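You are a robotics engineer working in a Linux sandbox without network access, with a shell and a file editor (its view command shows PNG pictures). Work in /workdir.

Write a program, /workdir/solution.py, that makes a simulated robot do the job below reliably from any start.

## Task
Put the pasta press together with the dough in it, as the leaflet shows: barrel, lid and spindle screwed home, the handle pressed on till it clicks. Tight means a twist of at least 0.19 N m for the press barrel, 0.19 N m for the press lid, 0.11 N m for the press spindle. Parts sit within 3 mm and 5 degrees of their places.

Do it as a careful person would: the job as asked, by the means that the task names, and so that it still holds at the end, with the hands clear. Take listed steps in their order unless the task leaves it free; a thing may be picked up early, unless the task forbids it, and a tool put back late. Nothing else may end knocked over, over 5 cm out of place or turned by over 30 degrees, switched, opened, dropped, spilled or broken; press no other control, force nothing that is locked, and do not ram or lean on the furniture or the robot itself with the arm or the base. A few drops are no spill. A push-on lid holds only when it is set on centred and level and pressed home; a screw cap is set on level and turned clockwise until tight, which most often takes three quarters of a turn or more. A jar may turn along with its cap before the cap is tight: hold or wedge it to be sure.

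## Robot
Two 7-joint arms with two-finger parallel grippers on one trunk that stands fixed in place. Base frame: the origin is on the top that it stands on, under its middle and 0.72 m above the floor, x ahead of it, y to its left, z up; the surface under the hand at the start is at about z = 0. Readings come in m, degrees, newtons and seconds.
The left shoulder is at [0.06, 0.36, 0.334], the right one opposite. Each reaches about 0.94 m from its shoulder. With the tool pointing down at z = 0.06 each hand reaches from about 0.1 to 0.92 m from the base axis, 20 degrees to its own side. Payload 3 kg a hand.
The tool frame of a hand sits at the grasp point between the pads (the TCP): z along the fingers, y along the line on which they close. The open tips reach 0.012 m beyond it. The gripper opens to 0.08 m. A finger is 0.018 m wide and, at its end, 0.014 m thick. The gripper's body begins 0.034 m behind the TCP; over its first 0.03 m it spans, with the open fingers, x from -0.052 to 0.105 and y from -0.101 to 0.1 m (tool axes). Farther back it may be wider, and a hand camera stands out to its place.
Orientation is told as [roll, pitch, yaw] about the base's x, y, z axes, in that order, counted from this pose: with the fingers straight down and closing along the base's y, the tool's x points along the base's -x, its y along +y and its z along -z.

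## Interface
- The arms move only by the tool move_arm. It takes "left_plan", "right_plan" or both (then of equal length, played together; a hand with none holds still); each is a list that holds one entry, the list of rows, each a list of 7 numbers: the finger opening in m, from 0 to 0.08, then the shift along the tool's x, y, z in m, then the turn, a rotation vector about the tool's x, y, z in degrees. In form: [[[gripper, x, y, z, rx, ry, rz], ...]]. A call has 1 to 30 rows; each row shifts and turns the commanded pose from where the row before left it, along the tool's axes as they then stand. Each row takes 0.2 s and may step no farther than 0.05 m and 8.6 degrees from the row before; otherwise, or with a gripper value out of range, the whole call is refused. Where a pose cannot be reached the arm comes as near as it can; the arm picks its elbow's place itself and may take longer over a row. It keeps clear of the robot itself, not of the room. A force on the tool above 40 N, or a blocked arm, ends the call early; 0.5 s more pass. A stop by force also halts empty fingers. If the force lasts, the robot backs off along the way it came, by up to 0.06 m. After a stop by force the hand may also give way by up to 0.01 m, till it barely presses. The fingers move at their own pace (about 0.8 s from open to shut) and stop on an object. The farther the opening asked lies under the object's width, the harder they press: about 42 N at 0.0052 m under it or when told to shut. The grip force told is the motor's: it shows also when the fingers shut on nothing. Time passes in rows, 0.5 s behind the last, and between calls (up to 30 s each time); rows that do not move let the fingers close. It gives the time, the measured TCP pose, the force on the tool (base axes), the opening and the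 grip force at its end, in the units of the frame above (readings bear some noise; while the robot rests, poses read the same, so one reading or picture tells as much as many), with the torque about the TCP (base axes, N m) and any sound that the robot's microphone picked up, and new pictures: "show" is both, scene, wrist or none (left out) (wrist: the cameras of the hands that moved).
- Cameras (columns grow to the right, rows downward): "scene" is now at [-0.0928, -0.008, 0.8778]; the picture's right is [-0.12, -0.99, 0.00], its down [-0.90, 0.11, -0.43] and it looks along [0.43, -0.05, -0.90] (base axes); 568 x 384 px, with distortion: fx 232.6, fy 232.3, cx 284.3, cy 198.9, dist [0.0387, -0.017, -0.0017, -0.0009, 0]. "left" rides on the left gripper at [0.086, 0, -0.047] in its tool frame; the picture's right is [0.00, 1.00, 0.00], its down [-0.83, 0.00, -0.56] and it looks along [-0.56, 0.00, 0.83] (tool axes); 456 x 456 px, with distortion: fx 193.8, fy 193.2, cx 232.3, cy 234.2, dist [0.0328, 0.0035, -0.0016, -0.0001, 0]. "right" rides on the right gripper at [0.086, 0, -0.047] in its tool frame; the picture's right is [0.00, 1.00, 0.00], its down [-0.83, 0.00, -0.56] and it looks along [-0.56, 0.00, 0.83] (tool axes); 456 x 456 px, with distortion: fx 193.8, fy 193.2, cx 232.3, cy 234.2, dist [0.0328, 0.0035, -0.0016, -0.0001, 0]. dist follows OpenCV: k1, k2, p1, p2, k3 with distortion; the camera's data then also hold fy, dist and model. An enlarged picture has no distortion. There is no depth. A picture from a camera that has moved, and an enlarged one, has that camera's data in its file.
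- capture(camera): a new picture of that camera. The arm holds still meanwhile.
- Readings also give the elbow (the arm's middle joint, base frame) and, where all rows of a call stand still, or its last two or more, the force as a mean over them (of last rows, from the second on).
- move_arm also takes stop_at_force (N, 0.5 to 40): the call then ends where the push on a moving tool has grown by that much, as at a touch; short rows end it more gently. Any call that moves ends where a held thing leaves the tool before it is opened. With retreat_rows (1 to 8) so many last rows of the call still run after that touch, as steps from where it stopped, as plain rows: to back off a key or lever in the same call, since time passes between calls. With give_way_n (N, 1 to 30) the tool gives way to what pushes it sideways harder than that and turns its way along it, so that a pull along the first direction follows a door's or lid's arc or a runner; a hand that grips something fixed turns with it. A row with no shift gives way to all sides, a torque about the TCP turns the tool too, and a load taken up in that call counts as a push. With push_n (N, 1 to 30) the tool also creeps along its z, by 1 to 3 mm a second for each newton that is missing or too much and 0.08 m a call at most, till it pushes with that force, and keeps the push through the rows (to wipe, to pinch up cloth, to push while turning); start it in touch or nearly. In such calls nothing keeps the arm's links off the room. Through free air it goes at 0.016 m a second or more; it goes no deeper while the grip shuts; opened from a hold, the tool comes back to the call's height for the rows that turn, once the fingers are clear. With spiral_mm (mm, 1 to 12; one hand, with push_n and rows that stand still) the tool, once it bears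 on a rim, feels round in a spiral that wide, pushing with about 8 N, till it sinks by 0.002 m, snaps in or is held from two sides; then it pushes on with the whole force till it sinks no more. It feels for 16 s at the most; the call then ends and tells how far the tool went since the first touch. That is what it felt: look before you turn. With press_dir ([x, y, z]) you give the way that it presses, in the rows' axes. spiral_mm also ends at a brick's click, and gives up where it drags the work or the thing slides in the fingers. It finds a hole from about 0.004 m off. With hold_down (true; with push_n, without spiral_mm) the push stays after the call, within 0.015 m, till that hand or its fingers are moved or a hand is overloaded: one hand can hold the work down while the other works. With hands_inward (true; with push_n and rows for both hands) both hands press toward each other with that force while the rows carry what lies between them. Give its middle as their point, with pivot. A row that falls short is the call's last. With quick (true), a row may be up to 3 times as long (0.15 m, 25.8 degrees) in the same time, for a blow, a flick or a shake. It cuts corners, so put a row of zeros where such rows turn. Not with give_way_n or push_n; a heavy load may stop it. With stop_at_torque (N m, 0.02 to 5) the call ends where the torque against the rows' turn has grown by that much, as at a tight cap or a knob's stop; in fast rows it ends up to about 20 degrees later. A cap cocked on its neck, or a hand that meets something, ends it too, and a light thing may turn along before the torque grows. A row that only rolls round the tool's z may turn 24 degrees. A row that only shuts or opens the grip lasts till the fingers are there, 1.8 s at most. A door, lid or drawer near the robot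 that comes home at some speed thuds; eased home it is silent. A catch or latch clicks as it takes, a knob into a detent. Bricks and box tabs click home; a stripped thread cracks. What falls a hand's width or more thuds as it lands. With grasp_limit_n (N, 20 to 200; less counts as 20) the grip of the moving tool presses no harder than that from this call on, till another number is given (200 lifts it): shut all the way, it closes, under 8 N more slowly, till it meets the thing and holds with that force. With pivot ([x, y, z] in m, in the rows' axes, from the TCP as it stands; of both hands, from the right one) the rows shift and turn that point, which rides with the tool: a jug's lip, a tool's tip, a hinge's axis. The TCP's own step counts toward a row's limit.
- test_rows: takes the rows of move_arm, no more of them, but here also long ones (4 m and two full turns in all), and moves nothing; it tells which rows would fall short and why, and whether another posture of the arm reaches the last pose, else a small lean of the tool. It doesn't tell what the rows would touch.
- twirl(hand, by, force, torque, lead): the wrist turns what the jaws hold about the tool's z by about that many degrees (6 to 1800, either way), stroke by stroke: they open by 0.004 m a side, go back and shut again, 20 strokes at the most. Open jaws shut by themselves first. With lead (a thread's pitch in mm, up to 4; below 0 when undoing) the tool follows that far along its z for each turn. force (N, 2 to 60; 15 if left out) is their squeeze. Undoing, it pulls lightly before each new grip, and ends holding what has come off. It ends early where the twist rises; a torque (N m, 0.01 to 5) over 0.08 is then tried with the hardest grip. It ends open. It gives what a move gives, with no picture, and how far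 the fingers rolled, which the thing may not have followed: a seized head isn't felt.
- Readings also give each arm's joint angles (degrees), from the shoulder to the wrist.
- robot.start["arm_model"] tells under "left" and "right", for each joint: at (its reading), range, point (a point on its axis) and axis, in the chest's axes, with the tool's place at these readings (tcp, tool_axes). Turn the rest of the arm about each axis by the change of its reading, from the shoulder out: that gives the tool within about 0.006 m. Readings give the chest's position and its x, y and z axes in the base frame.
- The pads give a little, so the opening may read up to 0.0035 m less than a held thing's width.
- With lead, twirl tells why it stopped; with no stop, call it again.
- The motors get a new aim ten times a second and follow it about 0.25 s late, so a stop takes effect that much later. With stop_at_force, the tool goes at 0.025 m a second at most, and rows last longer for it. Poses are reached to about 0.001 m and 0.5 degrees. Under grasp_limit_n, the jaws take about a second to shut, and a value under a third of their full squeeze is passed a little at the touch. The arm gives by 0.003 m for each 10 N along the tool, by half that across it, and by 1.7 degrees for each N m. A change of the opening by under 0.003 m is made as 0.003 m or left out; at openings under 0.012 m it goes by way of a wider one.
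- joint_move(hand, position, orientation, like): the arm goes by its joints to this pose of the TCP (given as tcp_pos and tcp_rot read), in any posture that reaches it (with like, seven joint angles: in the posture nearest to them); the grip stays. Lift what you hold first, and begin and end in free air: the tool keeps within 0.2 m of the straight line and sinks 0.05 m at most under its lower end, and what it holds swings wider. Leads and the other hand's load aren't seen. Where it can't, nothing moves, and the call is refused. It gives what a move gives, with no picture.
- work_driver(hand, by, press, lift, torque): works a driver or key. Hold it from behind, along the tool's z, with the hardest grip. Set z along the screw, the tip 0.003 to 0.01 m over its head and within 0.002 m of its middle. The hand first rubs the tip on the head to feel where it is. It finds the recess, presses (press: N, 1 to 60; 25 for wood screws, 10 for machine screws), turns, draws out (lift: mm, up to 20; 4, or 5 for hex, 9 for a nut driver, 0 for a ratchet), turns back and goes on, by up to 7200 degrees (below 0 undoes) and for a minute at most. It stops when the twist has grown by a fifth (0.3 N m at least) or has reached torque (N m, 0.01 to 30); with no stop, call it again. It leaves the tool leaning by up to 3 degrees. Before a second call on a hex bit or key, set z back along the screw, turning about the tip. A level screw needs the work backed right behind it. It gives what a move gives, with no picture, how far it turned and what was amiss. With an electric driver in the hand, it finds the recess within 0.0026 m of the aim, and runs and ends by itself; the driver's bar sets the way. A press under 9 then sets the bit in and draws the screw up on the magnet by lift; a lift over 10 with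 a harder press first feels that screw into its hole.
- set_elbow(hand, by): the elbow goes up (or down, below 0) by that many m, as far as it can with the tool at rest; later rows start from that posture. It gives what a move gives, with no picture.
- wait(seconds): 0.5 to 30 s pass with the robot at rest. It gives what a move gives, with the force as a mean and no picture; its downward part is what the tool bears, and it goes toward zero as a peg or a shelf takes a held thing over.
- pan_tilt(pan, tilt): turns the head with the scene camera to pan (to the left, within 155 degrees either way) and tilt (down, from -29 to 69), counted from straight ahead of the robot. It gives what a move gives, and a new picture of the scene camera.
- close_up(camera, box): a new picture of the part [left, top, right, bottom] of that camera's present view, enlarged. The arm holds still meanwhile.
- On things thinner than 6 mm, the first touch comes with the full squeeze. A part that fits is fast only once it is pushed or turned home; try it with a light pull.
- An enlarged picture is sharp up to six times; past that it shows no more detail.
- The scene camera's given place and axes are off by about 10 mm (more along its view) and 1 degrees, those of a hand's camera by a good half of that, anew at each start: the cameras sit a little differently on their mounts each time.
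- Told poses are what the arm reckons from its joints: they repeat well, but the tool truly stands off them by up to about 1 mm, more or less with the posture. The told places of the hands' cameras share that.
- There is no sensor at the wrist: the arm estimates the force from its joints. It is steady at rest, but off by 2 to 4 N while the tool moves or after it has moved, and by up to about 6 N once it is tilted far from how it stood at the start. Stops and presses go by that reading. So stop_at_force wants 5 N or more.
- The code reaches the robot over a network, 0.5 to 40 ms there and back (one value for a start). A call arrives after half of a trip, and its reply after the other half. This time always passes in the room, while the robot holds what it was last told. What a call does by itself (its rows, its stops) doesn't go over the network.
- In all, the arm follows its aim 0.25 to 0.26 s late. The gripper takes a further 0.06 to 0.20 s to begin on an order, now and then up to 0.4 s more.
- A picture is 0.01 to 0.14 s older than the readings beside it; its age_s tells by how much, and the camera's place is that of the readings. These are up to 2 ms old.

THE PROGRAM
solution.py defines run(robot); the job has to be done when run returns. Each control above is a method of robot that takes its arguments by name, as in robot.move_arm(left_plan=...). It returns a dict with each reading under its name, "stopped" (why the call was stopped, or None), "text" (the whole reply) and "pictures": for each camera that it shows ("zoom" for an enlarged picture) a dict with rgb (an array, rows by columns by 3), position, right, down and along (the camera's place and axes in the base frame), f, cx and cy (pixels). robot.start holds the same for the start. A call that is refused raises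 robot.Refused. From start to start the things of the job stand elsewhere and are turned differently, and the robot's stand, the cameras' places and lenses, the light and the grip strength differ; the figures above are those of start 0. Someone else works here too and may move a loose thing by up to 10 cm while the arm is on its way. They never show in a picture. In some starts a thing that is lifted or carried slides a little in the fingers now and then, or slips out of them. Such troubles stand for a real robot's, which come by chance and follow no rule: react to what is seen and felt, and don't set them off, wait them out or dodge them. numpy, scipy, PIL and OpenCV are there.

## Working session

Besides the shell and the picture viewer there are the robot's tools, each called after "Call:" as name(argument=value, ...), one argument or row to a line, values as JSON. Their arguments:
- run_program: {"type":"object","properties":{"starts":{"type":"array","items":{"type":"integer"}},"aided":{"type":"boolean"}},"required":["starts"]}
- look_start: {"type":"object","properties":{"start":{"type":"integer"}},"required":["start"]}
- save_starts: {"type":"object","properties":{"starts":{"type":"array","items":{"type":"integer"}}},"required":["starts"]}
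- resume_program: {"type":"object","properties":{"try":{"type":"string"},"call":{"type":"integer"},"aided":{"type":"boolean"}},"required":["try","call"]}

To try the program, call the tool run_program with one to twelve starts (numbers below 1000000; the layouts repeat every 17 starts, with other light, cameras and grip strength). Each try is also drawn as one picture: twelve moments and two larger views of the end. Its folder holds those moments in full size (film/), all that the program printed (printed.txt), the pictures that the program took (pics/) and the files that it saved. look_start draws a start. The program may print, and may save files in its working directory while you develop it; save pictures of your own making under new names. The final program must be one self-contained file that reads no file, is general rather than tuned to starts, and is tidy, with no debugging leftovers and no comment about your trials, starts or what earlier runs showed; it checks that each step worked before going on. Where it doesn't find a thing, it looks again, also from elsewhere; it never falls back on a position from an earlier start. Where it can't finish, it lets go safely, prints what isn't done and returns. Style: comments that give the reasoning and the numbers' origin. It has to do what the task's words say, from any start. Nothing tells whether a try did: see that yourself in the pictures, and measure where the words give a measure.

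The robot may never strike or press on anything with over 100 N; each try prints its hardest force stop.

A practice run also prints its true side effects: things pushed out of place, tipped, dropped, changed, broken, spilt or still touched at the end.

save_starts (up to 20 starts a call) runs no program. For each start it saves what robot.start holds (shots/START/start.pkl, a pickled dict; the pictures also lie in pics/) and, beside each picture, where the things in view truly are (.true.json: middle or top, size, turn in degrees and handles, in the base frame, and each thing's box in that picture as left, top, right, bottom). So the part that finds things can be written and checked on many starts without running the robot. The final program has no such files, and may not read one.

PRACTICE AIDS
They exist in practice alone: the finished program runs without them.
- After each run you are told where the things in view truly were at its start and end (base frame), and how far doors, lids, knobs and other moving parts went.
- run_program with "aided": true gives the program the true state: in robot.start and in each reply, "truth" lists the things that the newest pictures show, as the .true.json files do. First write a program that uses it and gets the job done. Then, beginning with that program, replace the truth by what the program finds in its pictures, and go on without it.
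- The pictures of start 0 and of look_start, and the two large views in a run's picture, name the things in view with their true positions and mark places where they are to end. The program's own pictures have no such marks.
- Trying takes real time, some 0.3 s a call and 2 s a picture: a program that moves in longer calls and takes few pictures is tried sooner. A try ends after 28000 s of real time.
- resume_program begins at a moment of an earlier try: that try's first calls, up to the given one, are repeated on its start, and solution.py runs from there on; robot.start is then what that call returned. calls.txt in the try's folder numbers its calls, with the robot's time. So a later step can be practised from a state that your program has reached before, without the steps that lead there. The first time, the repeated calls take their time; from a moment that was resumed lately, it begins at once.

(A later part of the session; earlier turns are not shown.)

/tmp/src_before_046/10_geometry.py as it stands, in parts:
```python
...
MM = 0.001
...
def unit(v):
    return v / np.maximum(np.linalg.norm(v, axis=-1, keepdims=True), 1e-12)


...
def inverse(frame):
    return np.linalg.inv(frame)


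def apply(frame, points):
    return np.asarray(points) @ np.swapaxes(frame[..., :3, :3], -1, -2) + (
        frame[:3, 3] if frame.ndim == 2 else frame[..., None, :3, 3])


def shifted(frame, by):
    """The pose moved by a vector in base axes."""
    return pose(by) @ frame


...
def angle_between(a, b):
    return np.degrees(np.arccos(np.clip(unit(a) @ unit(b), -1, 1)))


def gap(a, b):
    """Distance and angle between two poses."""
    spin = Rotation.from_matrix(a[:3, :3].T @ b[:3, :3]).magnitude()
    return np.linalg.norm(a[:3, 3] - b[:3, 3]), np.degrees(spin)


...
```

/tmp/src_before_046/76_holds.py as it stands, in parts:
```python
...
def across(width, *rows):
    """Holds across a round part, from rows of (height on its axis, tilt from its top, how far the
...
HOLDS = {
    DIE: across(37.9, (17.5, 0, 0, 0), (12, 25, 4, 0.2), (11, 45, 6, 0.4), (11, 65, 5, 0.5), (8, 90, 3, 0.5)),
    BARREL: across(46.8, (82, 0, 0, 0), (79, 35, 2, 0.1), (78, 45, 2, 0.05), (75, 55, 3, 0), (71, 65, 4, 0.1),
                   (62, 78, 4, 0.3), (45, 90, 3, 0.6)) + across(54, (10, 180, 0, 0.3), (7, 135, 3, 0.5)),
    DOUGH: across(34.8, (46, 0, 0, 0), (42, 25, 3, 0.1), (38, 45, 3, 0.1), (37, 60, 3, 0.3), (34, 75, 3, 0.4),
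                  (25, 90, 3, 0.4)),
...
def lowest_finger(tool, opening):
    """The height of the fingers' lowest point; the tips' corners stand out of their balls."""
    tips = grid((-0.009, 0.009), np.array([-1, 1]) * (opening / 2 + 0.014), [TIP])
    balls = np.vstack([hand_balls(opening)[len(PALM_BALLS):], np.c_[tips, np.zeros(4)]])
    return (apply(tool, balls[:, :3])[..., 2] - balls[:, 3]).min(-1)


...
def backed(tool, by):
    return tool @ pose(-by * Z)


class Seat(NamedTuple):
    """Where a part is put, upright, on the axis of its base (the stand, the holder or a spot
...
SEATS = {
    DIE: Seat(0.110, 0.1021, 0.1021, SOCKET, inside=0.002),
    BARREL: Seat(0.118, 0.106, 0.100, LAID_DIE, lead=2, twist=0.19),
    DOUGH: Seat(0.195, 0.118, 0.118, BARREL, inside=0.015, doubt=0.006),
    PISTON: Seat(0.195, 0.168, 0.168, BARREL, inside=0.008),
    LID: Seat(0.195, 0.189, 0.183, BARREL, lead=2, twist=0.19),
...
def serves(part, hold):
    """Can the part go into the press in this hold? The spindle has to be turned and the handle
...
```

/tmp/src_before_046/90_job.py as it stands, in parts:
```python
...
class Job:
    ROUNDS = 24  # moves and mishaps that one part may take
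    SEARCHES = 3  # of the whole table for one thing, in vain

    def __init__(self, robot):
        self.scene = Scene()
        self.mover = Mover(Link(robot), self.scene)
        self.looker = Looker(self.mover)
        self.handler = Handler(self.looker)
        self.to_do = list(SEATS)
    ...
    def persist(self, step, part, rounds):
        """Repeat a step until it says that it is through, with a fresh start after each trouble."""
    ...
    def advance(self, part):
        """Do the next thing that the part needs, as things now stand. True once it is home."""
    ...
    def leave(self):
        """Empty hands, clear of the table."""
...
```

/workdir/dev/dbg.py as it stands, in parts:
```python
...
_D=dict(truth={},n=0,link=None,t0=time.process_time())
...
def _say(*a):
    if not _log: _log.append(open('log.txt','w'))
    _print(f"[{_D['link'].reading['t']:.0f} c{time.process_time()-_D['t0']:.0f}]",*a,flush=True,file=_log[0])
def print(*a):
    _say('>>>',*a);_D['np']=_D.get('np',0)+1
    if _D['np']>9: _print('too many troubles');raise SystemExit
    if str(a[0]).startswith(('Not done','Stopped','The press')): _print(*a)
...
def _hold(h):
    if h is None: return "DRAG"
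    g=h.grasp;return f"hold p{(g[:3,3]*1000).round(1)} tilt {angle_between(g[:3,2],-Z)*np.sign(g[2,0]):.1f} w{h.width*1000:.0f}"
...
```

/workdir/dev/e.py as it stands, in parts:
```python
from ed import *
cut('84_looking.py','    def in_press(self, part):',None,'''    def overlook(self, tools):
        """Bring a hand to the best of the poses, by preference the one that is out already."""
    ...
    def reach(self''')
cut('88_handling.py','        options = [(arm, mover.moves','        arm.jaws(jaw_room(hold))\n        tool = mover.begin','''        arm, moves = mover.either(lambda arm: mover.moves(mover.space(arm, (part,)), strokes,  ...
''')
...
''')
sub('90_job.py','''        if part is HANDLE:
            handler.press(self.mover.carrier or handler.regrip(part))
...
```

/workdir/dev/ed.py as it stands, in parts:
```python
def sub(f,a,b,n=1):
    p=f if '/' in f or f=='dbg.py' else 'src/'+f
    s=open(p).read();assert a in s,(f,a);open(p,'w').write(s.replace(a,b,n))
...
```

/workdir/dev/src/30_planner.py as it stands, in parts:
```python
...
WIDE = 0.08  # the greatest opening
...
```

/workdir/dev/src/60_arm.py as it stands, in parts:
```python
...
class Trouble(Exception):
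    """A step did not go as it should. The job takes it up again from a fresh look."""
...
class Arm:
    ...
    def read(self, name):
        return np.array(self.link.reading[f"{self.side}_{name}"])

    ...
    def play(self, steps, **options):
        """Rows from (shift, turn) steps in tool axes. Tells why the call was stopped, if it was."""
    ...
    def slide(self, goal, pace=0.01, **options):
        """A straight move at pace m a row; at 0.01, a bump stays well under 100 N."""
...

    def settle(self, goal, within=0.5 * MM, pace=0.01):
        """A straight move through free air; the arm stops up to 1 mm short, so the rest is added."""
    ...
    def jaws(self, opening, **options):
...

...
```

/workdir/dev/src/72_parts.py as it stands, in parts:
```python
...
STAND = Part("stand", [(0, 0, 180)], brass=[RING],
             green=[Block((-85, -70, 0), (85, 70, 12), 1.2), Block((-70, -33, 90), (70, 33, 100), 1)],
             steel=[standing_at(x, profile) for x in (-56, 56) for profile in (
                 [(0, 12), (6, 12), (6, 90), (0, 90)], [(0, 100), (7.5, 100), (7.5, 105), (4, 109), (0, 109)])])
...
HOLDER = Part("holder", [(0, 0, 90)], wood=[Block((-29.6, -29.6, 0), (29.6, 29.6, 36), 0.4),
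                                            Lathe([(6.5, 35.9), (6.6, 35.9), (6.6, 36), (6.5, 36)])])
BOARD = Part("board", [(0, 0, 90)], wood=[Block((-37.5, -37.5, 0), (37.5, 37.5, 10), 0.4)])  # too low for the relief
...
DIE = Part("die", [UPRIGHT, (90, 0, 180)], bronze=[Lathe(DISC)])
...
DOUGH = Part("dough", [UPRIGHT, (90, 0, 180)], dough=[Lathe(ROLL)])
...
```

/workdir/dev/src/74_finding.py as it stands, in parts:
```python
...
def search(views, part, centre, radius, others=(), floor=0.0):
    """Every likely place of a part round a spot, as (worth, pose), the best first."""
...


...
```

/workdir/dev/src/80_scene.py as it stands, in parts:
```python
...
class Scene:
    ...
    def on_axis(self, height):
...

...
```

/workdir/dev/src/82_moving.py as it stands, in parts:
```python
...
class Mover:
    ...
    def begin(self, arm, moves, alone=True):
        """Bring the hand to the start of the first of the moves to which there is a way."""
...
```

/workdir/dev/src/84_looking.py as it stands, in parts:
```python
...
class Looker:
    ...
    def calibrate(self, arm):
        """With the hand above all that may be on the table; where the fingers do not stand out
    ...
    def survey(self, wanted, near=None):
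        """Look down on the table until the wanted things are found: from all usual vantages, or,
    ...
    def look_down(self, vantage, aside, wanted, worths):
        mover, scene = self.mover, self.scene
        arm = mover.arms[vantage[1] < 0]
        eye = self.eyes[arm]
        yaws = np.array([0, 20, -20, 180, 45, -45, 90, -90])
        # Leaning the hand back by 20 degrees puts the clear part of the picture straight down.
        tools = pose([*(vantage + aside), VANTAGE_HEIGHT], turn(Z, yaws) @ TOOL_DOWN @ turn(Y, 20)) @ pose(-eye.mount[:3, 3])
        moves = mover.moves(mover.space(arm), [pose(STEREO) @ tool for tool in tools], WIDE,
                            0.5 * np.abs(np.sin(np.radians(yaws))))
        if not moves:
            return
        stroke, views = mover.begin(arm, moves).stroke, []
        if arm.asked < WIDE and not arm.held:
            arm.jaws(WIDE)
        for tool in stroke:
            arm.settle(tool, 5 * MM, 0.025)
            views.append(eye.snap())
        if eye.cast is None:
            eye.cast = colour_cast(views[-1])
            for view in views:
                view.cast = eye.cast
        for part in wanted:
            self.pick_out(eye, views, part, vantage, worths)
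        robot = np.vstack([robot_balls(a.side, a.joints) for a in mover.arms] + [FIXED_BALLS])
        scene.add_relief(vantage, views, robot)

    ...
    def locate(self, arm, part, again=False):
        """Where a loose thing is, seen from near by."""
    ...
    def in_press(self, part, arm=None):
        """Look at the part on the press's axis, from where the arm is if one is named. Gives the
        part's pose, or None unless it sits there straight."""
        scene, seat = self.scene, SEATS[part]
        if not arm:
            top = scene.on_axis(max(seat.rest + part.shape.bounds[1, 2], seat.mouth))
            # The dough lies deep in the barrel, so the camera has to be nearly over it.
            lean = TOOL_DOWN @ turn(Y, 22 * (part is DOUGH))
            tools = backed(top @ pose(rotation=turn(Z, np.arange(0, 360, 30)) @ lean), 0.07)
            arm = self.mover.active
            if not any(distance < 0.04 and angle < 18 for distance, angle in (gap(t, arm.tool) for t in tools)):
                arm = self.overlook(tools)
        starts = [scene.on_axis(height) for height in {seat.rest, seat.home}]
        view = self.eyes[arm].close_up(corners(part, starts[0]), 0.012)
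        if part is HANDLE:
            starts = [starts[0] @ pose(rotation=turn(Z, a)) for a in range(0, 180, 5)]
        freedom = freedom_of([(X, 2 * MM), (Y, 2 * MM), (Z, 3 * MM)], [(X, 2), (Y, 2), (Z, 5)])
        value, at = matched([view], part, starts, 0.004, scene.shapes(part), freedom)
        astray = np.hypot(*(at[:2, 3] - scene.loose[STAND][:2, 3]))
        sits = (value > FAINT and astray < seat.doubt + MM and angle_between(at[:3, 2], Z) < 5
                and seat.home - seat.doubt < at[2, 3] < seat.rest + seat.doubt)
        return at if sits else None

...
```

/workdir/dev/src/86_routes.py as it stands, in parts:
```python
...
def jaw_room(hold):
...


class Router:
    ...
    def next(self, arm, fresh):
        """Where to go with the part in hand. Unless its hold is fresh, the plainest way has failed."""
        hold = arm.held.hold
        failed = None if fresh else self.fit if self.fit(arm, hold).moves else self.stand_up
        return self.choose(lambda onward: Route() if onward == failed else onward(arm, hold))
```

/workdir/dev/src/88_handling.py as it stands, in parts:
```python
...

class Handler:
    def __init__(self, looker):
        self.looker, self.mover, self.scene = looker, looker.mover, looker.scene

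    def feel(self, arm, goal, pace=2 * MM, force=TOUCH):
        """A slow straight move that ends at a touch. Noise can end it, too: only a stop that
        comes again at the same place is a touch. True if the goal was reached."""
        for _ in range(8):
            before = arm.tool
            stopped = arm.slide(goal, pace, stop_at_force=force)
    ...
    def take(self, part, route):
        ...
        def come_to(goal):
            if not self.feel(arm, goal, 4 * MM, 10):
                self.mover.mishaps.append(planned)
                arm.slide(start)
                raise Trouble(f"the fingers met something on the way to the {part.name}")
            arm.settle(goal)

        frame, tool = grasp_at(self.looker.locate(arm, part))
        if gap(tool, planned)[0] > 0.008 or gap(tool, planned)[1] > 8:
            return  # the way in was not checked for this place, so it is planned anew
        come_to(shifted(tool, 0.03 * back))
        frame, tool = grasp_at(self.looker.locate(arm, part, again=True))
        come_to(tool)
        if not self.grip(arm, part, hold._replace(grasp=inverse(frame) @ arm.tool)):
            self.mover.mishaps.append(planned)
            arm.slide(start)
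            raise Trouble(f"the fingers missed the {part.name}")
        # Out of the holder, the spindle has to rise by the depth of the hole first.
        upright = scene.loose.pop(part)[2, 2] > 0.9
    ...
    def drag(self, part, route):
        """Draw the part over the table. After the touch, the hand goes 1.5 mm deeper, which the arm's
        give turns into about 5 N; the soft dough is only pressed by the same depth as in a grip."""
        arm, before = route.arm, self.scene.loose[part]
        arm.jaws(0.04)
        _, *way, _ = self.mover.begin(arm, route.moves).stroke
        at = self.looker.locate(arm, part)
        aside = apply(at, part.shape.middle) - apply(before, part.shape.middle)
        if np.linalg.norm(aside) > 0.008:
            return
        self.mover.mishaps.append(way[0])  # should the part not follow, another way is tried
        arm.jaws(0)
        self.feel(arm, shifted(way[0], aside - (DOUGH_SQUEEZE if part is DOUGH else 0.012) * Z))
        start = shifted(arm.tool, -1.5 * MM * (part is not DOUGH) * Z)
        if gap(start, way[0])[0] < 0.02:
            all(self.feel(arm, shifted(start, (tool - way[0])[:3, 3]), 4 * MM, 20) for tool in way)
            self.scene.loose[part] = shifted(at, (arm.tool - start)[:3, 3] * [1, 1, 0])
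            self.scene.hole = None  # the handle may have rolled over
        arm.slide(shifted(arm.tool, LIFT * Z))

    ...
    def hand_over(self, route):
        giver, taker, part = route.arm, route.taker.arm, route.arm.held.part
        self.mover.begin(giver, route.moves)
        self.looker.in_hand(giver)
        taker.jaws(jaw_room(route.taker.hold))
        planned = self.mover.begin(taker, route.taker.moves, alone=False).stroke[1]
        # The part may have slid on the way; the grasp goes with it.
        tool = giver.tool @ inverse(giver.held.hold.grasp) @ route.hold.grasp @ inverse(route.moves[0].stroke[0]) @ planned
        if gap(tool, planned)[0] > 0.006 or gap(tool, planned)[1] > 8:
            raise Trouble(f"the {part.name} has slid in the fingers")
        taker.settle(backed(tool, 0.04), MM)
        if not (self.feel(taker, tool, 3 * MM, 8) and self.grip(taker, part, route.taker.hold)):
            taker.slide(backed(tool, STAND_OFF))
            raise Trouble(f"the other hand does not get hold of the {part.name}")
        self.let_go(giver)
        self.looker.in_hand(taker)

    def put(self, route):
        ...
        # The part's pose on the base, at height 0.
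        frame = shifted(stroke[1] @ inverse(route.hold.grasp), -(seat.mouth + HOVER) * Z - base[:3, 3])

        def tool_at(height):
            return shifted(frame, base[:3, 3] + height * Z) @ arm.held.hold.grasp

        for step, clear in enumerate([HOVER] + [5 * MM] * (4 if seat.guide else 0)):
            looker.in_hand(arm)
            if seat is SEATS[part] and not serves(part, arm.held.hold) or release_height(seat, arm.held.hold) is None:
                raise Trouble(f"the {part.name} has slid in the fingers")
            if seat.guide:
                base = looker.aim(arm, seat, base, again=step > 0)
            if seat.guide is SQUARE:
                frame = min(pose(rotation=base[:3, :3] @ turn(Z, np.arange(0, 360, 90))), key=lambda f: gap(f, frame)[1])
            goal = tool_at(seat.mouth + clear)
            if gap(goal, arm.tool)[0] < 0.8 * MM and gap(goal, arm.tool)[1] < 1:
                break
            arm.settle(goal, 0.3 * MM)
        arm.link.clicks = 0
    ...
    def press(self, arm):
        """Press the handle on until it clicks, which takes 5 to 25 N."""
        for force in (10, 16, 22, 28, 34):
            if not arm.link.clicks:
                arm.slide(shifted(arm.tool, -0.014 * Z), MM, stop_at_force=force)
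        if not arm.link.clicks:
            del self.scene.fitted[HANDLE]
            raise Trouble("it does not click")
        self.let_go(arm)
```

View /tmp/a.png

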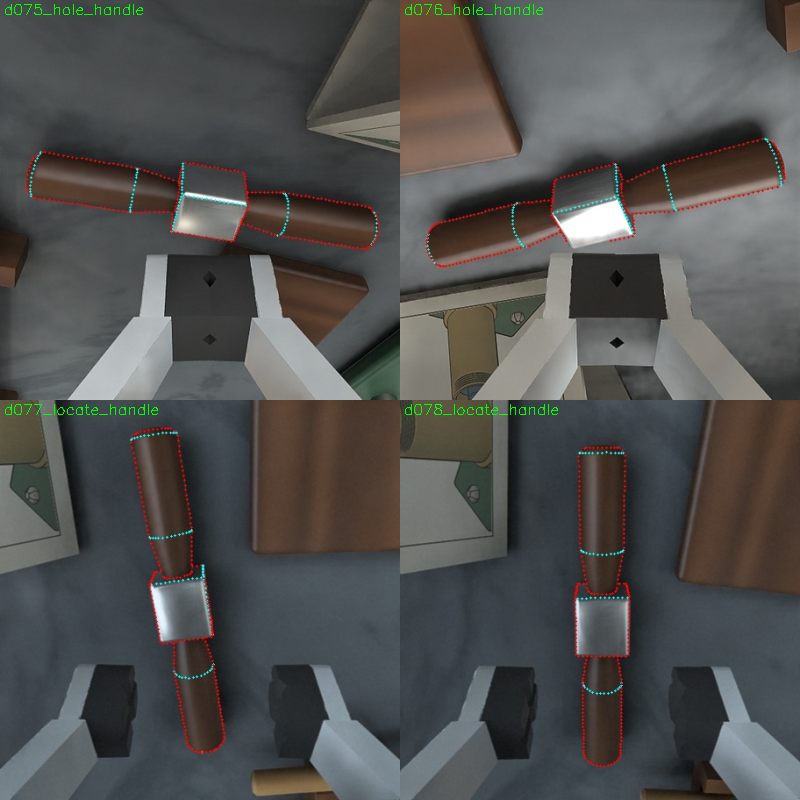

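```bash
cd /workdir/dev; cat > /tmp/dq.py <<'E'
import re,glob,sys,numpy as np
for d in sorted(glob.glob('/workdir/runs/04[67]_start*')):
    L=open(d+'/log.txt').read().split('\n')
    i=[k for k,l in enumerate(L) if 'in_press_dough' in l]
    if not i: continue
    i=i[0]
    at=lambda l:np.array(re.search(r'at \[(.*?)\]',l).group(1).split(),float)
    aim=[l for l in L[:i] if 'aim_barrel' in l][-1];hand=[l for l in L[:i] if 'hand_dough' in l][-1]
    low=[l for l in L[:i] if 'lowered' in l][-1]
    off=(at(L[i])-at(aim))[:2]*1000
    print(d[-9:],'off',off.round(1),'%.1f'%np.hypot(*off),re.search(r'w \S+',L[i]).group(0),'hand',((at(hand)-at(aim))[:2]*1000).round(1),re.search(r'tilt \S+ yaw \S+',hand).group(0),hand[hand.index('hold'):][:70],low[low.index('lowered'):][:30])
E
python3 /tmp/dq.py; ls /workdir/runs/047_start5102 | grep -v "^d[0-9]"; ls /workdir/dev
```

```text
start3400 off [-2.2  0.7] 2.3 w 0.61 hand [-0.5  0.4] tilt 0.1 yaw 49 hold p[ 0.3 -0.2 46. ] tilt 0.4 w35 open 0.032 grip 2.0 lowered [-0.9 -0.4 -1.5] F [-0
start3401 off [1.9 4.9] 5.3 w 0.62 hand [-0.1  0.7] tilt 0.2 yaw 50 hold p[ 0.6 -0.  46.3] tilt -0.4 w35 open 0.0318 grip 1.0 lowered [ 0.1  0.2 -0.9] F [ 0
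start3403 off [-1.9  2.1] 2.8 w 0.59 hand [-0.2 -0.4] tilt 0.4 yaw 162 hold p[-0.4  0.4 46.7] tilt -0.5 w35 open 0.0315 grip 2.7 lowered [-0.2 -0.3  0.3] F [-0
start3404 off [-0.2 -2.5] 2.5 w 0.62 hand [-0.2  0.3] tilt 0.1 yaw -60 hold p[ 0.6 -0.  46.2] tilt 0.5 w35 open 0.0314 grip 2.4 lowered [-0.1  0.1  0.8] F [-0
start3405 off [-2.6  0.8] 2.7 w 0.55 hand [-0.6 -0.6] tilt 0.2 yaw 73 hold p[-0.2 -0.1 46.8] tilt -0.3 w35 open 0.0322 grip 1.9 lowered [-0.5  0.   1.1] F [-1
start3406 off [ 2.9 -0.1] 2.9 w 0.58 hand [-0.7  0. ] tilt 0.6 yaw -128 hold p[-4.2 -0.  38.8] tilt -60.5 w35 open 0.032 grip 1.6 lowered [ 0.3  0.3 -0.3] F [-1
start3407 off [ 1.7 -3.7] 4.1 w 0.53 hand [-0.1  0. ] tilt 0.6 yaw -135 hold p[-8.1 -0.1 39.1] tilt -60.0 w35 open 0.0326 grip 1.1 lowered [ 1.6  0.3 -0.7] F [ 0
start3409 off [-1.4 -1.8] 2.3 w 0.70 hand [0.1 0.2] tilt 0.7 yaw -173 hold p[-3.6  0.1 34.6] tilt -74.4 w35 open 0.032 grip 2.0 lowered [0.2 0.4 0.1] F [-0.4 
start3413 off [-0.5  1.8] 1.9 w 0.54 hand [-0.1  0.2] tilt 0.2 yaw 29 hold p[ 0.3 -0.2 45.9] tilt 0.5 w35 open 0.0323 grip 1.6 lowered [-0.5  0.7  0.4] F [ 0
start3414 off [ 0.2 -0.4] 0.4 w 0.55 hand [-0.4  0.4] tilt 0.2 yaw -155 hold p[-2.4 -0.2 45.2] tilt -25.0 w35 open 0.0324 grip 1.3 lowered [ 0.1 -0.2 -0.6] F [ 0
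start3416 off [-0.2  1.2] 1.2 w 0.33 hand [ 0.  -0.3] tilt 0.7 yaw 164 hold p[-1.5 -0.  44.9] tilt -25.2 w35 open 0.0323 grip 1.3 lowered [ 0.5 -0.5 -0.7] F [1.
start5101 off [-1.6  3.1] 3.5 w 0.55 hand [ 0.4 -0.6] tilt 0.2 yaw 125 hold p[ 0.4  0.  46.5] tilt -0.3 w35 open 0.0312 grip 2.8 lowered [0.4 0.4 1. ] F [-0.8 
start5102 off [0.2 2.8] 2.8 w 0.68 hand [-0.4 -0.1] tilt 0.3 yaw 71 hold p[-0.3  0.1 46.2] tilt -0.2 w35 open 0.0315 grip 2.5 lowered [-0.3 -0.4  0.5] F [1.
start5106 off [-1.1 -2.1] 2.4 w 0.67 hand [-0.7 -0.3] tilt 0.6 yaw -128 hold p[-3.9 -0.2 40.6] tilt -57.8 w35 open 0.0331 grip 3.2 lowered [1.  0.5 0.1] F [ 0.1 
start5107 off [-1.9  1. ] 2.1 w 0.58 hand [-0.4  0. ] tilt 0.2 yaw -135 hold p[-8.4  0.2 41.3] tilt -59.4 w35 open 0.0323 grip 2.1 lowered [-0.5 -0.  -0.6] F [ 2
start5108 off [-2.   1.2] 2.3 w 0.61 hand [0.5 0.3] tilt 0.3 yaw 135 hold p[-0.3 -0.1 46.1] tilt -0.3 w35 open 0.0314 grip 2.2 lowered [-0.5  0.3  1.1] F [0.
start5109 off [-2.  1.] 2.2 w 0.69 hand [ 0.1 -0.3] tilt 0.3 yaw -142 hold p[-5.7  0.1 33.8] tilt -73.8 w35 open 0.0319 grip 2.0 lowered [-0.7  0.  -0.3] F [ 1
start5110 off [-4.3  0.3] 4.3 w 0.62 hand [ 0.6 -0.8] tilt 0.2 yaw 142 hold p[-1.6 -0.2 44.5] tilt -24.0 w35 open 0.0325 grip 1.2 lowered [-0.2 -0.3 -0.7] F [-4
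start5111 off [-3.  -0.3] 3.0 w 0.34 hand [-0.4  0.2] tilt 0.3 yaw 107 hold p[ 0.1 -0.3 47.7] tilt 0.6 w35 open 0.0315 grip 0.8 lowered [-0.4 -1.   1.4] F [0.
start5112 off [1.1 3.1] 3.3 w 0.45 hand [-0.3  0. ] tilt 0.3 yaw 51 hold p[ 0.8 -0.1 45.6] tilt 0.4 w35 open 0.0308 grip 2.6 lowered [-0.7 -0.1  1.1] F [ 1
start5113 off [2.7 2.9] 4.0 w 0.66 hand [0.2 0.3] tilt 0.2 yaw 30 hold p[-0.2 -0.1 46.1] tilt -0.6 w35 open 0.0317 grip 2.6 lowered [0.7 1.  0.5] F [-1.  
start5114 off [ 1.4 -2.9] 3.2 w 0.53 hand [-0.2  0.1] tilt 0.0 yaw -139 hold p[-0.7 -0.3 45.5] tilt -24.7 w35 open 0.032 grip 1.1 lowered [-0.5 -1.1  0.1] F [ 1
start5115 off [-1.2  1.6] 2.0 w 0.48 hand [ 0.3 -0.9] tilt 0.4 yaw -141 hold p[-0.7 -0.2 46.4] tilt -0.4 w35 open 0.0309 grip 2.6 lowered [ 0.6  0.6 -0.7] F [ 0
calls.txt
film
film.png
log.txt
pics
printed.txt
scene.pkl
solution.py
allplan.py
ba.py
bench.py
build.sh
c1.py
c2.py
c3.py
c4.py
cal0.pkl
cl.py
close0.pkl
collect1.py
collect2.py
d1.py
d2.py
d3.py
dbg.py
e.py
e1.py
e2.py
e3.py
e4.py
ed.py
f1.py
f2.py
f3.py
f4.py
fingers0.pkl
lg
lib.py
m.py
mont.py
mounts0.pkl
mounts0f.pkl
off.py
phys.py
pl.py
py
q.py
qd.py
r1.py
rid.py
seg
shapes0.py
sm
src
sv.py
t1.py
t2.py
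t3.py
t4.py
t5.py
t6.py
t7.py
truth0.py
tune.py
x1.py
x2.py
x3.py
x4.py
x5.py
x6.py
xp.py
z1.py
zt.py
```

```bash
cd /workdir/dev; cp -r src /tmp/src_047; cat > /tmp/p3.py <<'E'
from ed import *
sub('90_job.py','ROUNDS = 24 ','ROUNDS = 40 ')
sub('88_handling.py','''        """Press the handle on until it clicks, which takes 5 to 25 N."""
        for force in (10, 16, 22, 28, 34):
            if not arm.link.clicks:
                arm.slide(shifted(arm.tool, -0.014 * Z), MM, stop_at_force=force)
''','''        """Press the handle on, harder each time, until it clicks. Arm and pads give 0.45 mm for each
        newton, and the robot allows 40 N."""
        for force in (10, 16, 22, 28, 34, 40):
            if not arm.link.clicks:
                arm.slide(shifted(arm.tool, -0.024 * Z), MM, stop_at_force=force)
''')
sub('88_handling.py','''            if seat is SEATS[part] and not serves(part, arm.held.hold) or release_height(seat, arm.held.hold) is None:
                raise Trouble(f"the {part.name} has slid in the fingers")
''','''            hold = arm.held.hold
            if (astray(hold.grasp, route.hold.grasp) or release_height(seat, hold) is None
                    or seat is SEATS[part] and not serves(part, hold)):
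                raise Trouble(f"the {part.name} has slid in the fingers")
''')
sub('88_handling.py','''        if gap(tool, planned)[0] > 0.008 or gap(tool, planned)[1] > 8:
            return  # the way in was not checked for this place, so it is planned anew
''','''        if astray(tool, planned):
            return  # to be planned anew for this place
''')
sub('88_handling.py','''        if gap(tool, planned)[0] > 0.006 or gap(tool, planned)[1] > 8:
''','''        if astray(tool, planned):
''')
sub('88_handling.py','''class Handler:
''','''def astray(tool, planned):
    """Is a pose too far from the planned one to count on the room that was found there?"""
    distance, angle = gap(tool, planned)
    return distance > 0.008 or angle > 8


class Handler:
''')
sub('88_handling.py','4 * MM, 20) for tool in way)','3 * MM, 12) for tool in way)')
sub('84_looking.py','''        astray = np.hypot(''','''        aside = np.hypot(''')
sub('84_looking.py','''and astray < seat.doubt''','''and aside < seat.doubt''')
sub('84_looking.py','''        mover.begin(arm, moves)
        return arm
''','''        mover.begin(arm, moves)
        arm.jaws(WIDE)  # the camera looks between the fingers
        return arm
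''')
E
PYTHONPATH=. python3 /tmp/p3.py; grep -n "overlook" src/*.py
cat > x7.py <<'E'

# ---- experiment: release variants
_run0=run
def run(robot):
    st=[t for t in robot.start['truth'] if t['name']=='pasta press stand']
    if st and abs(st[0]['centre'][0]-0.36)<0.003 and abs(st[0]['centre'][1]+0.085)<0.003: return _run0(robot)
    global release_height
    job=Job(robot);sc=job.scene;lk=job.looker;hd=job.handler;mv=job.mover
    for arm in mv.arms: lk.calibrate(arm)
    lk.survey([STAND,HOLDER,*SEATS,BOARD]);mv.floor=0.0
    job.persist(job.advance,DIE,10)
    SEATS[DOUGH]=Seat(0.195,0.118,0.118,None,inside=0.015,doubt=0.006)
    def release_height(seat,hold):
        if not seat.inside: return seat.rest
        depth=min(lowest_finger(hold.grasp,hold.width)-1.5*MM,seat.mouth-seat.rest,0.046)
        return seat.mouth-depth if depth>=seat.inside else None
    V={}
    def let_go(self,arm,hold=None):
        held,arm.held=arm.held,None
        if held and held.part is DOUGH:
            arm.play(np.zeros((3,6)))
            V['pre']=arm.tool@inverse(held.hold.grasp);V['tool']=arm.tool;V['open']=arm.opening;V['N']=arm.squeeze;V['hold']=held.hold
            if V['mode']=='two':
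                arm.jaws(arm.opening+3.1*MM);arm.play(np.zeros((3,6)))
        arm.jaws(WIDE if V['mode']=='wide' else jaw_room(hold or held.hold))
        arm.settle(backed(arm.tool,0.02),3*MM)
    Handler.let_go=let_go
    variants=[(46,'two'),(46,'wide'),(55,'two'),(55,'wide')]
    k0=int(abs(st[0]['yaw']) if st else 0);n=0;all_holds=list(HOLDS[DOUGH])
    while n<16 and time.time()-_D['w0']<2000:
        h,V['mode']=variants[(n+k0)%len(variants)]
        up=DOUGH in sc.loose and abs(sc.loose[DOUGH][2,2])>0.9
        HOLDS[DOUGH]=across(34.8,(h,0,0,0)) if up and n else all_holds
        _D['np']=0;V.pop('pre',None)
        if not job.persist(lambda p:(job.advance(p) and False) or DOUGH in sc.fitted,DOUGH,8): break
        arm=mv.active;sc.loose[DOUGH]=sc.on_axis(0.118);del sc.fitted[DOUGH];n+=1
        try:
            lk.locate(arm,DOUGH);at=lk.locate(arm,DOUGH,True)
            d=(apply(at,DOUGH.shape.middle)-apply(V['pre'],DOUGH.shape.middle))*1000;T=V['tool']
            x=unit(T[:3,0]*[1,1,0]);y=np.cross(-Z,x);ax=V['pre'][:3,2]
            _say('DROP',h,V['mode'],'xy',np.round([d@x,d@y],1),'r %.1f'%np.hypot(*d[:2]),'fall %.0f'%-d[2],'tilt',np.degrees([ax@x,ax@y]).round(1),_hold(V['hold']),V['open'],V['N'],'end tilt %.0f'%angle_between(at[:3,2],Z))
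        except Trouble as e:
            _say('DROP',h,V['mode'],'LOST');sc.loose.pop(DOUGH,None);job.last_seen[DOUGH]=sc.on_axis(0)[:3,3]+0.06*X
    job.leave()
E
./build.sh dbg.py x7.py
```

```text
src/84_looking.py:172:    def overlook(self, tools):
src/84_looking.py:191:                arm = self.overlook(tools)
src/84_looking.py:219:                eye = self.eyes[self.overlook(tools)]
```

Call:
run_program(
  starts=[5108,6801,6803,6804,6805,6813],
  aided=true,
)

```text
start 5108: the program ran to its end; ended at 979 s after 506 calls; force stops 0; side effects: none; picture: runs/048_start5108/film.png
truly, at the start (base frame, m): pasta press stand middle [0.36, -0.085, 0.055], turned 180.0 degrees; bronze pasta die middle [0.304, 0.069, 0.008], turned -113.0 degrees; pasta dough middle [0.433, -0.201, 0.025], turned -29.0 degrees; press piston middle [0.178, 0.096, 0.013], turned 12.0 degrees; press barrel middle [0.144, 0.006, 0.026], turned -163.0 degrees; press lid middle [0.261, -0.306, 0.017], turned -29.0 degrees; press spindle middle [0.077, -0.122, 0.01], turned 157.0 degrees; press handle middle [0.187, -0.183, 0.01], turned -178.0 degrees; pasta press leaflet middle [0.609, -0.138, 0.118], turned -91.0 degrees; dough board middle [0.42, 0.06, 0.005], turned -86.0 degrees; drying rod middle [0.345, 0.169, 0.017], turned -90.0 degrees; drying rod middle [0.35, 0.209, 0.017], turned -90.0 degrees; notched rail middle [0.322, -0.49, 0.036], turned -90.0 degrees; drip pan middle [0.428, -0.49, 0.013], turned -90.0 degrees; drying rod middle [0.348, 0.249, 0.017], turned -90.0 degrees; spindle holder middle [0.36, -0.28, 0.018], turned -90.0 degrees
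truly, at the end (base frame, m): pasta press stand middle [0.36, -0.085, 0.055], turned 179.0 degrees; pasta dough middle [0.359, -0.083, 0.143], turned 1.0 degrees; press piston middle [0.359, -0.085, 0.181], turned -11.0 degrees; press barrel middle [0.36, -0.085, 0.148], turned 92.0 degrees; press lid middle [0.36, -0.085, 0.201], turned 16.0 degrees; press spindle middle [0.36, -0.085, 0.241], turned 18.0 degrees; press handle middle [0.36, -0.085, 0.286], turned -157.0 degrees
The press is together.

start 6801: the program crashed; ended at 707 s after 562 calls; force stops 0; side effects: none; picture: runs/048_start6801/film.png
truly, at the start (base frame, m): pasta press stand middle [0.413, 0.015, 0.055], turned -175.0 degrees; bronze pasta die middle [0.127, 0.097, 0.008], turned 121.0 degrees; pasta dough middle [0.456, -0.104, 0.025], turned 119.0 degrees; press piston middle [0.102, -0.008, 0.013], turned 5.0 degrees; press barrel middle [0.267, 0.146, 0.026], turned 98.0 degrees; press lid middle [0.233, -0.218, 0.017], turned -118.0 degrees; press spindle middle [0.183, -0.174, 0.011], turned -83.0 degrees; press handle middle [0.132, -0.095, 0.01], turned -169.0 degrees; pasta press leaflet middle [0.654, 0.042, 0.118], turned -90.0 degrees; spindle holder middle [0.36, -0.18, 0.018], turned -90.0 degrees; drip pan middle [0.428, -0.39, 0.013], turned -90.0 degrees; dough board middle [0.42, 0.16, 0.005], turned -86.0 degrees; notched rail middle [0.322, -0.39, 0.036], turned -90.0 degrees; notched rail middle [0.267, -0.39, 0.036], turned -90.0 degrees; rack handle middle [0.209, -0.33, 0.045], turned 0.0 degrees; drying rod middle [0.345, 0.269, 0.017], turned -90.0 degrees
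truly, at the end (base frame, m): pasta press stand middle [0.413, 0.015, 0.055], turned -175.0 degrees; bronze pasta die middle [0.413, 0.015, 0.11], turned -2.0 degrees; pasta dough middle [0.465, 0.11, 0.017], turned -82.0 degrees; press piston middle [0.102, -0.008, 0.013], turned 5.0 degrees; press barrel middle [0.267, 0.146, 0.026], turned 98.0 degrees; press lid middle [0.233, -0.218, 0.017], turned -118.0 degrees; press spindle middle [0.183, -0.174, 0.011], turned -83.0 degrees; press handle middle [0.132, -0.095, 0.01], turned -169.0 degrees; drying rod middle [0.345, 0.269, 0.017], turned -90.0 degrees; dough board middle [0.419, 0.165, 0.005], turned -83.0 degrees; drying rod middle [0.35, 0.309, 0.017], turned -90.0 degrees; drying rod middle [0.348, 0.349, 0.017], turned -90.0 degrees; drying rod middle [0.355, 0.389, 0.017], turned -90.0 degrees; rod rest middle [0.35, 0.388, 0.01], turned -90.0 degrees
Traceback (most recent call last):
  File "solution.py", line 2581, in run
    if not job.persist(lambda p:(job.advance(p) and False) or DOUGH in sc.fitted,DOUGH,8): break
           ~~~~~~~~~~~^^^^^^^^^^^^^^^^^^^^^^^^^^^^^^^^^^^^^^^^^^^^^^^^^^^^^^^^^^^^^^^^^^^
  File "solution.py", line 2349, in persist
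    if step(part):
       ~~~~^^^^^^
  File "solution.py", line 2581, in <lambda>
    if not job.persist(lambda p:(job.advance(p) and False) or DOUGH in sc.fitted,DOUGH,8): break
                                 ~~~~~~~~~~~^^^
  File "solution.py", line 2390, in advance
    route = Router(self.mover, part).first()
  File "solution.py", line 2514, in g
    r=f(self,*a,**k);return r
  File "solution.py", line 2061, in first
    return route if route.merit > -DETOUR * (3.5 + self.lying_spindle) else best([route, self.drag(at)])
                                                                                         ~~~~~~~~~^^^^
  File "solution.py", line 2046, in drag
    if way is not ways[-1] and space.hand_room(shifted(grasps, way[-1]), WIDE, False).max() < 0.012:
                               ~~~~~~~~~~~~~~~~~~~~~~~~~~~~~~~~~~~~~~~~~~~~~~~~~~~~~~~~~~^^
ValueError: zero-size array to reduction operation maximum which has no identity

start 6803: the program ran to its end; ended at 871 s after 591 calls; force stops 0; side effects: none; picture: runs/048_start6803/film.png
truly, at the start (base frame, m): pasta press stand middle [0.353, 0.007, 0.055], turned -93.0 degrees; bronze pasta die middle [0.27, -0.211, 0.008], turned 174.0 degrees; pasta dough middle [0.471, 0.093, 0.025], turned -87.0 degrees; press piston middle [0.229, 0.083, 0.013], turned 67.0 degrees; press barrel middle [0.108, 0.083, 0.026], turned -52.0 degrees; press lid middle [0.199, -0.219, 0.017], turned -75.0 degrees; press spindle middle [0.453, -0.055, 0.016], turned -36.0 degrees; press handle middle [0.14, -0.064, 0.01], turned 8.0 degrees; spindle holder middle [0.36, -0.18, 0.018], turned -90.0 degrees; drying rod middle [0.35, 0.309, 0.017], turned -90.0 degrees; drying rod middle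 [0.345, 0.269, 0.017], turned -90.0 degrees; dough board middle [0.42, 0.16, 0.005], turned -86.0 degrees; drying rod middle [0.348, 0.349, 0.017], turned -90.0 degrees; drying rod middle [0.355, 0.389, 0.017], turned -90.0 degrees; pasta press leaflet middle [0.64, 0.034, 0.118], turned -93.0 degrees; rod rest middle [0.35, 0.388, 0.01], turned -90.0 degrees
truly, at the end (base frame, m): pasta press stand middle [0.353, 0.007, 0.055], turned -93.0 degrees; bronze pasta die middle [0.354, 0.007, 0.11], turned 156.0 degrees; pasta dough middle [0.192, 0.065, 0.017], turned 125.0 degrees; press piston middle [0.231, 0.085, 0.013], turned 68.0 degrees; press barrel middle [0.144, 0.11, 0.025], turned 34.0 degrees; press lid middle [0.199, -0.219, 0.017], turned -75.0 degrees; press spindle middle [0.454, -0.053, 0.016], turned 26.0 degrees; press handle middle [0.14, -0.064, 0.01], turned 8.0 degrees

start 6804: the program crashed; ended at 429 s after 350 calls; force stops 0; side effects: none; picture: runs/048_start6804/film.png
truly, at the start (base frame, m): pasta press stand middle [0.315, 0.084, 0.055], turned -90.0 degrees; bronze pasta die middle [0.191, 0.17, 0.008], turned 145.0 degrees; pasta dough middle [0.473, 0.118, 0.025], turned 101.0 degrees; press piston middle [0.449, -0.029, 0.013], turned 153.0 degrees; press barrel middle [0.143, 0.071, 0.026], turned 123.0 degrees; press lid middle [0.265, 0.278, 0.017], turned -47.0 degrees; press spindle middle [0.471, -0.112, 0.011], turned 49.0 degrees; press handle middle [0.231, -0.092, 0.01], turned -61.0 degrees; pasta press leaflet middle [0.657, 0.092, 0.118], turned -91.0 degrees; dough board middle [0.42, 0.26, 0.005], turned -86.0 degrees; drying rod middle [0.345, 0.369, 0.017], turned -90.0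 degrees; drying rod middle [0.35, 0.409, 0.017], turned -90.0 degrees; drying rod middle [0.348, 0.449, 0.017], turned -90.0 degrees; drying rod middle [0.355, 0.489, 0.017], turned -90.0 degrees; rod rest middle [0.35, 0.488, 0.01], turned -90.0 degrees; spindle holder middle [0.36, -0.08, 0.018], turned -90.0 degrees
truly, at the end (base frame, m): pasta press stand middle [0.315, 0.084, 0.055], turned -90.0 degrees; bronze pasta die middle [0.315, 0.085, 0.11], turned 130.0 degrees; pasta dough middle [0.207, 0.048, 0.017], turned 27.0 degrees; press piston middle [0.449, -0.029, 0.013], turned 153.0 degrees; press barrel middle [0.112, 0.053, 0.026], turned -152.0 degrees; press lid middle [0.265, 0.278, 0.017], turned -47.0 degrees; press spindle middle [0.471, -0.112, 0.011], turned 49.0 degrees; press handle middle [0.231, -0.092, 0.01], turned -61.0 degrees; dough board middle [0.42, 0.26, 0.005], turned -86.0 degrees; drying rod middle [0.345, 0.369, 0.017], turned -90.0 degrees; drying rod middle [0.35, 0.409, 0.017], turned -90.0 degrees; pasta press leaflet middle [0.657, 0.092, 0.118], turned -91.0 degrees
Traceback (most recent call last):
  File "solution.py", line 2581, in run
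    if not job.persist(lambda p:(job.advance(p) and False) or DOUGH in sc.fitted,DOUGH,8): break
           ~~~~~~~~~~~^^^^^^^^^^^^^^^^^^^^^^^^^^^^^^^^^^^^^^^^^^^^^^^^^^^^^^^^^^^^^^^^^^^
  File "solution.py", line 2349, in persist
    if step(part):
       ~~~~^^^^^^
  File "solution.py", line 2581, in <lambda>
    if not job.persist(lambda p:(job.advance(p) and False) or DOUGH in sc.fitted,DOUGH,8): break
                                 ~~~~~~~~~~~^^^
  File "solution.py", line 2390, in advance
    route = Router(self.mover, part).first()
  File "solution.py", line 2514, in g
    r=f(self,*a,**k);return r
  File "solution.py", line 2061, in first
    return route if route.merit > -DETOUR * (3.5 + self.lying_spindle) else best([route, self.drag(at)])
                                                                                         ~~~~~~~~~^^^^
  File "solution.py", line 2046, in drag
    if way is not ways[-1] and space.hand_room(shifted(grasps, way[-1]), WIDE, False).max() < 0.012:
                               ~~~~~~~~~~~~~~~~~~~~~~~~~~~~~~~~~~~~~~~~~~~~~~~~~~~~~~~~~~^^
ValueError: zero-size array to reduction operation maximum which has no identity

start 6805: the program ran to its end; ended at 770 s after 640 calls; force stops 0; side effects: pp dough broken; picture: runs/048_start6805/film.png
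truly, at the start (base frame, m): pasta press stand middle [0.401, -0.011, 0.055], turned -153.0 degrees; bronze pasta die middle [0.172, 0.139, 0.008], turned -144.0 degrees; pasta dough middle [0.302, 0.203, 0.025], turned -61.0 degrees; press piston middle [0.135, -0.092, 0.013], turned 92.0 degrees; press barrel middle [0.159, 0.02, 0.026], turned 1.0 degrees; press lid middle [0.063, -0.133, 0.017], turned -94.0 degrees; press spindle middle [0.256, 0.092, 0.011], turned 142.0 degrees; press handle middle [0.25, -0.063, 0.01], turned 93.0 degrees; pasta press leaflet middle [0.647, 0.005, 0.118], turned -91.0 degrees; drying rod middle [0.355, 0.389, 0.017], turned -90.0 degrees; drying rod middle [0.351, 0.429, 0.017], turned -90.0 degrees; drying rod middle [0.348, 0.349, 0.017], turned -90.0 degrees; drying rod middle [0.346, 0.469, 0.017], turned -90.0 degrees; rod rest middle [0.35, 0.388, 0.01], turned -90.0 degrees; spindle holder middle [0.36, -0.18, 0.018], turned -90.0 degrees; drying rod middle [0.35, 0.309, 0.017], turned -90.0 degrees
truly, at the end (base frame, m): pasta press stand middle [0.401, -0.011, 0.055], turned -153.0 degrees; bronze pasta die middle [0.402, -0.011, 0.11], turned 108.0 degrees; pasta dough middle [0.402, -0.013, 0.143], turned -144.0 degrees; press piston middle [0.135, -0.092, 0.013], turned 92.0 degrees; press barrel middle [0.159, 0.02, 0.026], turned 1.0 degrees; press lid middle [0.063, -0.133, 0.017], turned -94.0 degrees; press spindle middle [0.256, 0.092, 0.011], turned 142.0 degrees; press handle middle [0.25, -0.063, 0.01], turned 93.0 degrees

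start 6813: the program ran to its end; ended at 485 s after 283 calls; force stops 0; side effects: none; picture: runs/048_start6813/film.png
truly, at the start (base frame, m): pasta press stand middle [0.354, -0.019, 0.055], turned -91.0 degrees; bronze pasta die middle [0.153, 0.187, 0.008], turned 7.0 degrees; pasta dough middle [0.482, -0.146, 0.025], turned -127.0 degrees; press piston middle [0.235, -0.017, 0.013], turned 66.0 degrees; press barrel middle [0.288, 0.178, 0.026], turned 68.0 degrees; press lid middle [0.182, -0.124, 0.017], turned -110.0 degrees; press spindle middle [0.471, -0.001, 0.01], turned 125.0 degrees; press handle middle [0.136, 0.037, 0.01], turned -62.0 degrees; dough board middle [0.42, 0.16, 0.005], turned -86.0 degrees; pasta press leaflet middle [0.649, -0.01, 0.118], turned -90.0 degrees; drying rod middle [0.345, 0.269, 0.017], turned -90.0 degrees; drying rod middle [0.35, 0.309, 0.017], turned -90.0 degrees; drying rod middle [0.348, 0.349, 0.017], turned -90.0 degrees; drip pan middle [0.428, -0.39, 0.013], turned -90.0 degrees; drying rod middle [0.355, 0.389, 0.017], turned -90.0 degrees; rod rest middle [0.35, 0.388, 0.01], turned -90.0 degrees
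truly, at the end (base frame, m): pasta press stand middle [0.354, -0.019, 0.055], turned -91.0 degrees; bronze pasta die middle [0.353, -0.02, 0.11], turned -114.0 degrees; pasta dough middle [0.47, -0.18, 0.017], turned 120.0 degrees; press piston middle [0.187, 0.0, 0.013], turned 80.0 degrees; press barrel middle [0.241, 0.06, 0.026], turned 126.0 degrees; press lid middle [0.18, -0.126, 0.017], turned -111.0 degrees; press spindle middle [0.471, -0.001, 0.01], turned 125.0 degrees; press handle middle [0.135, 0.037, 0.01], turned -66.0 degrees
```

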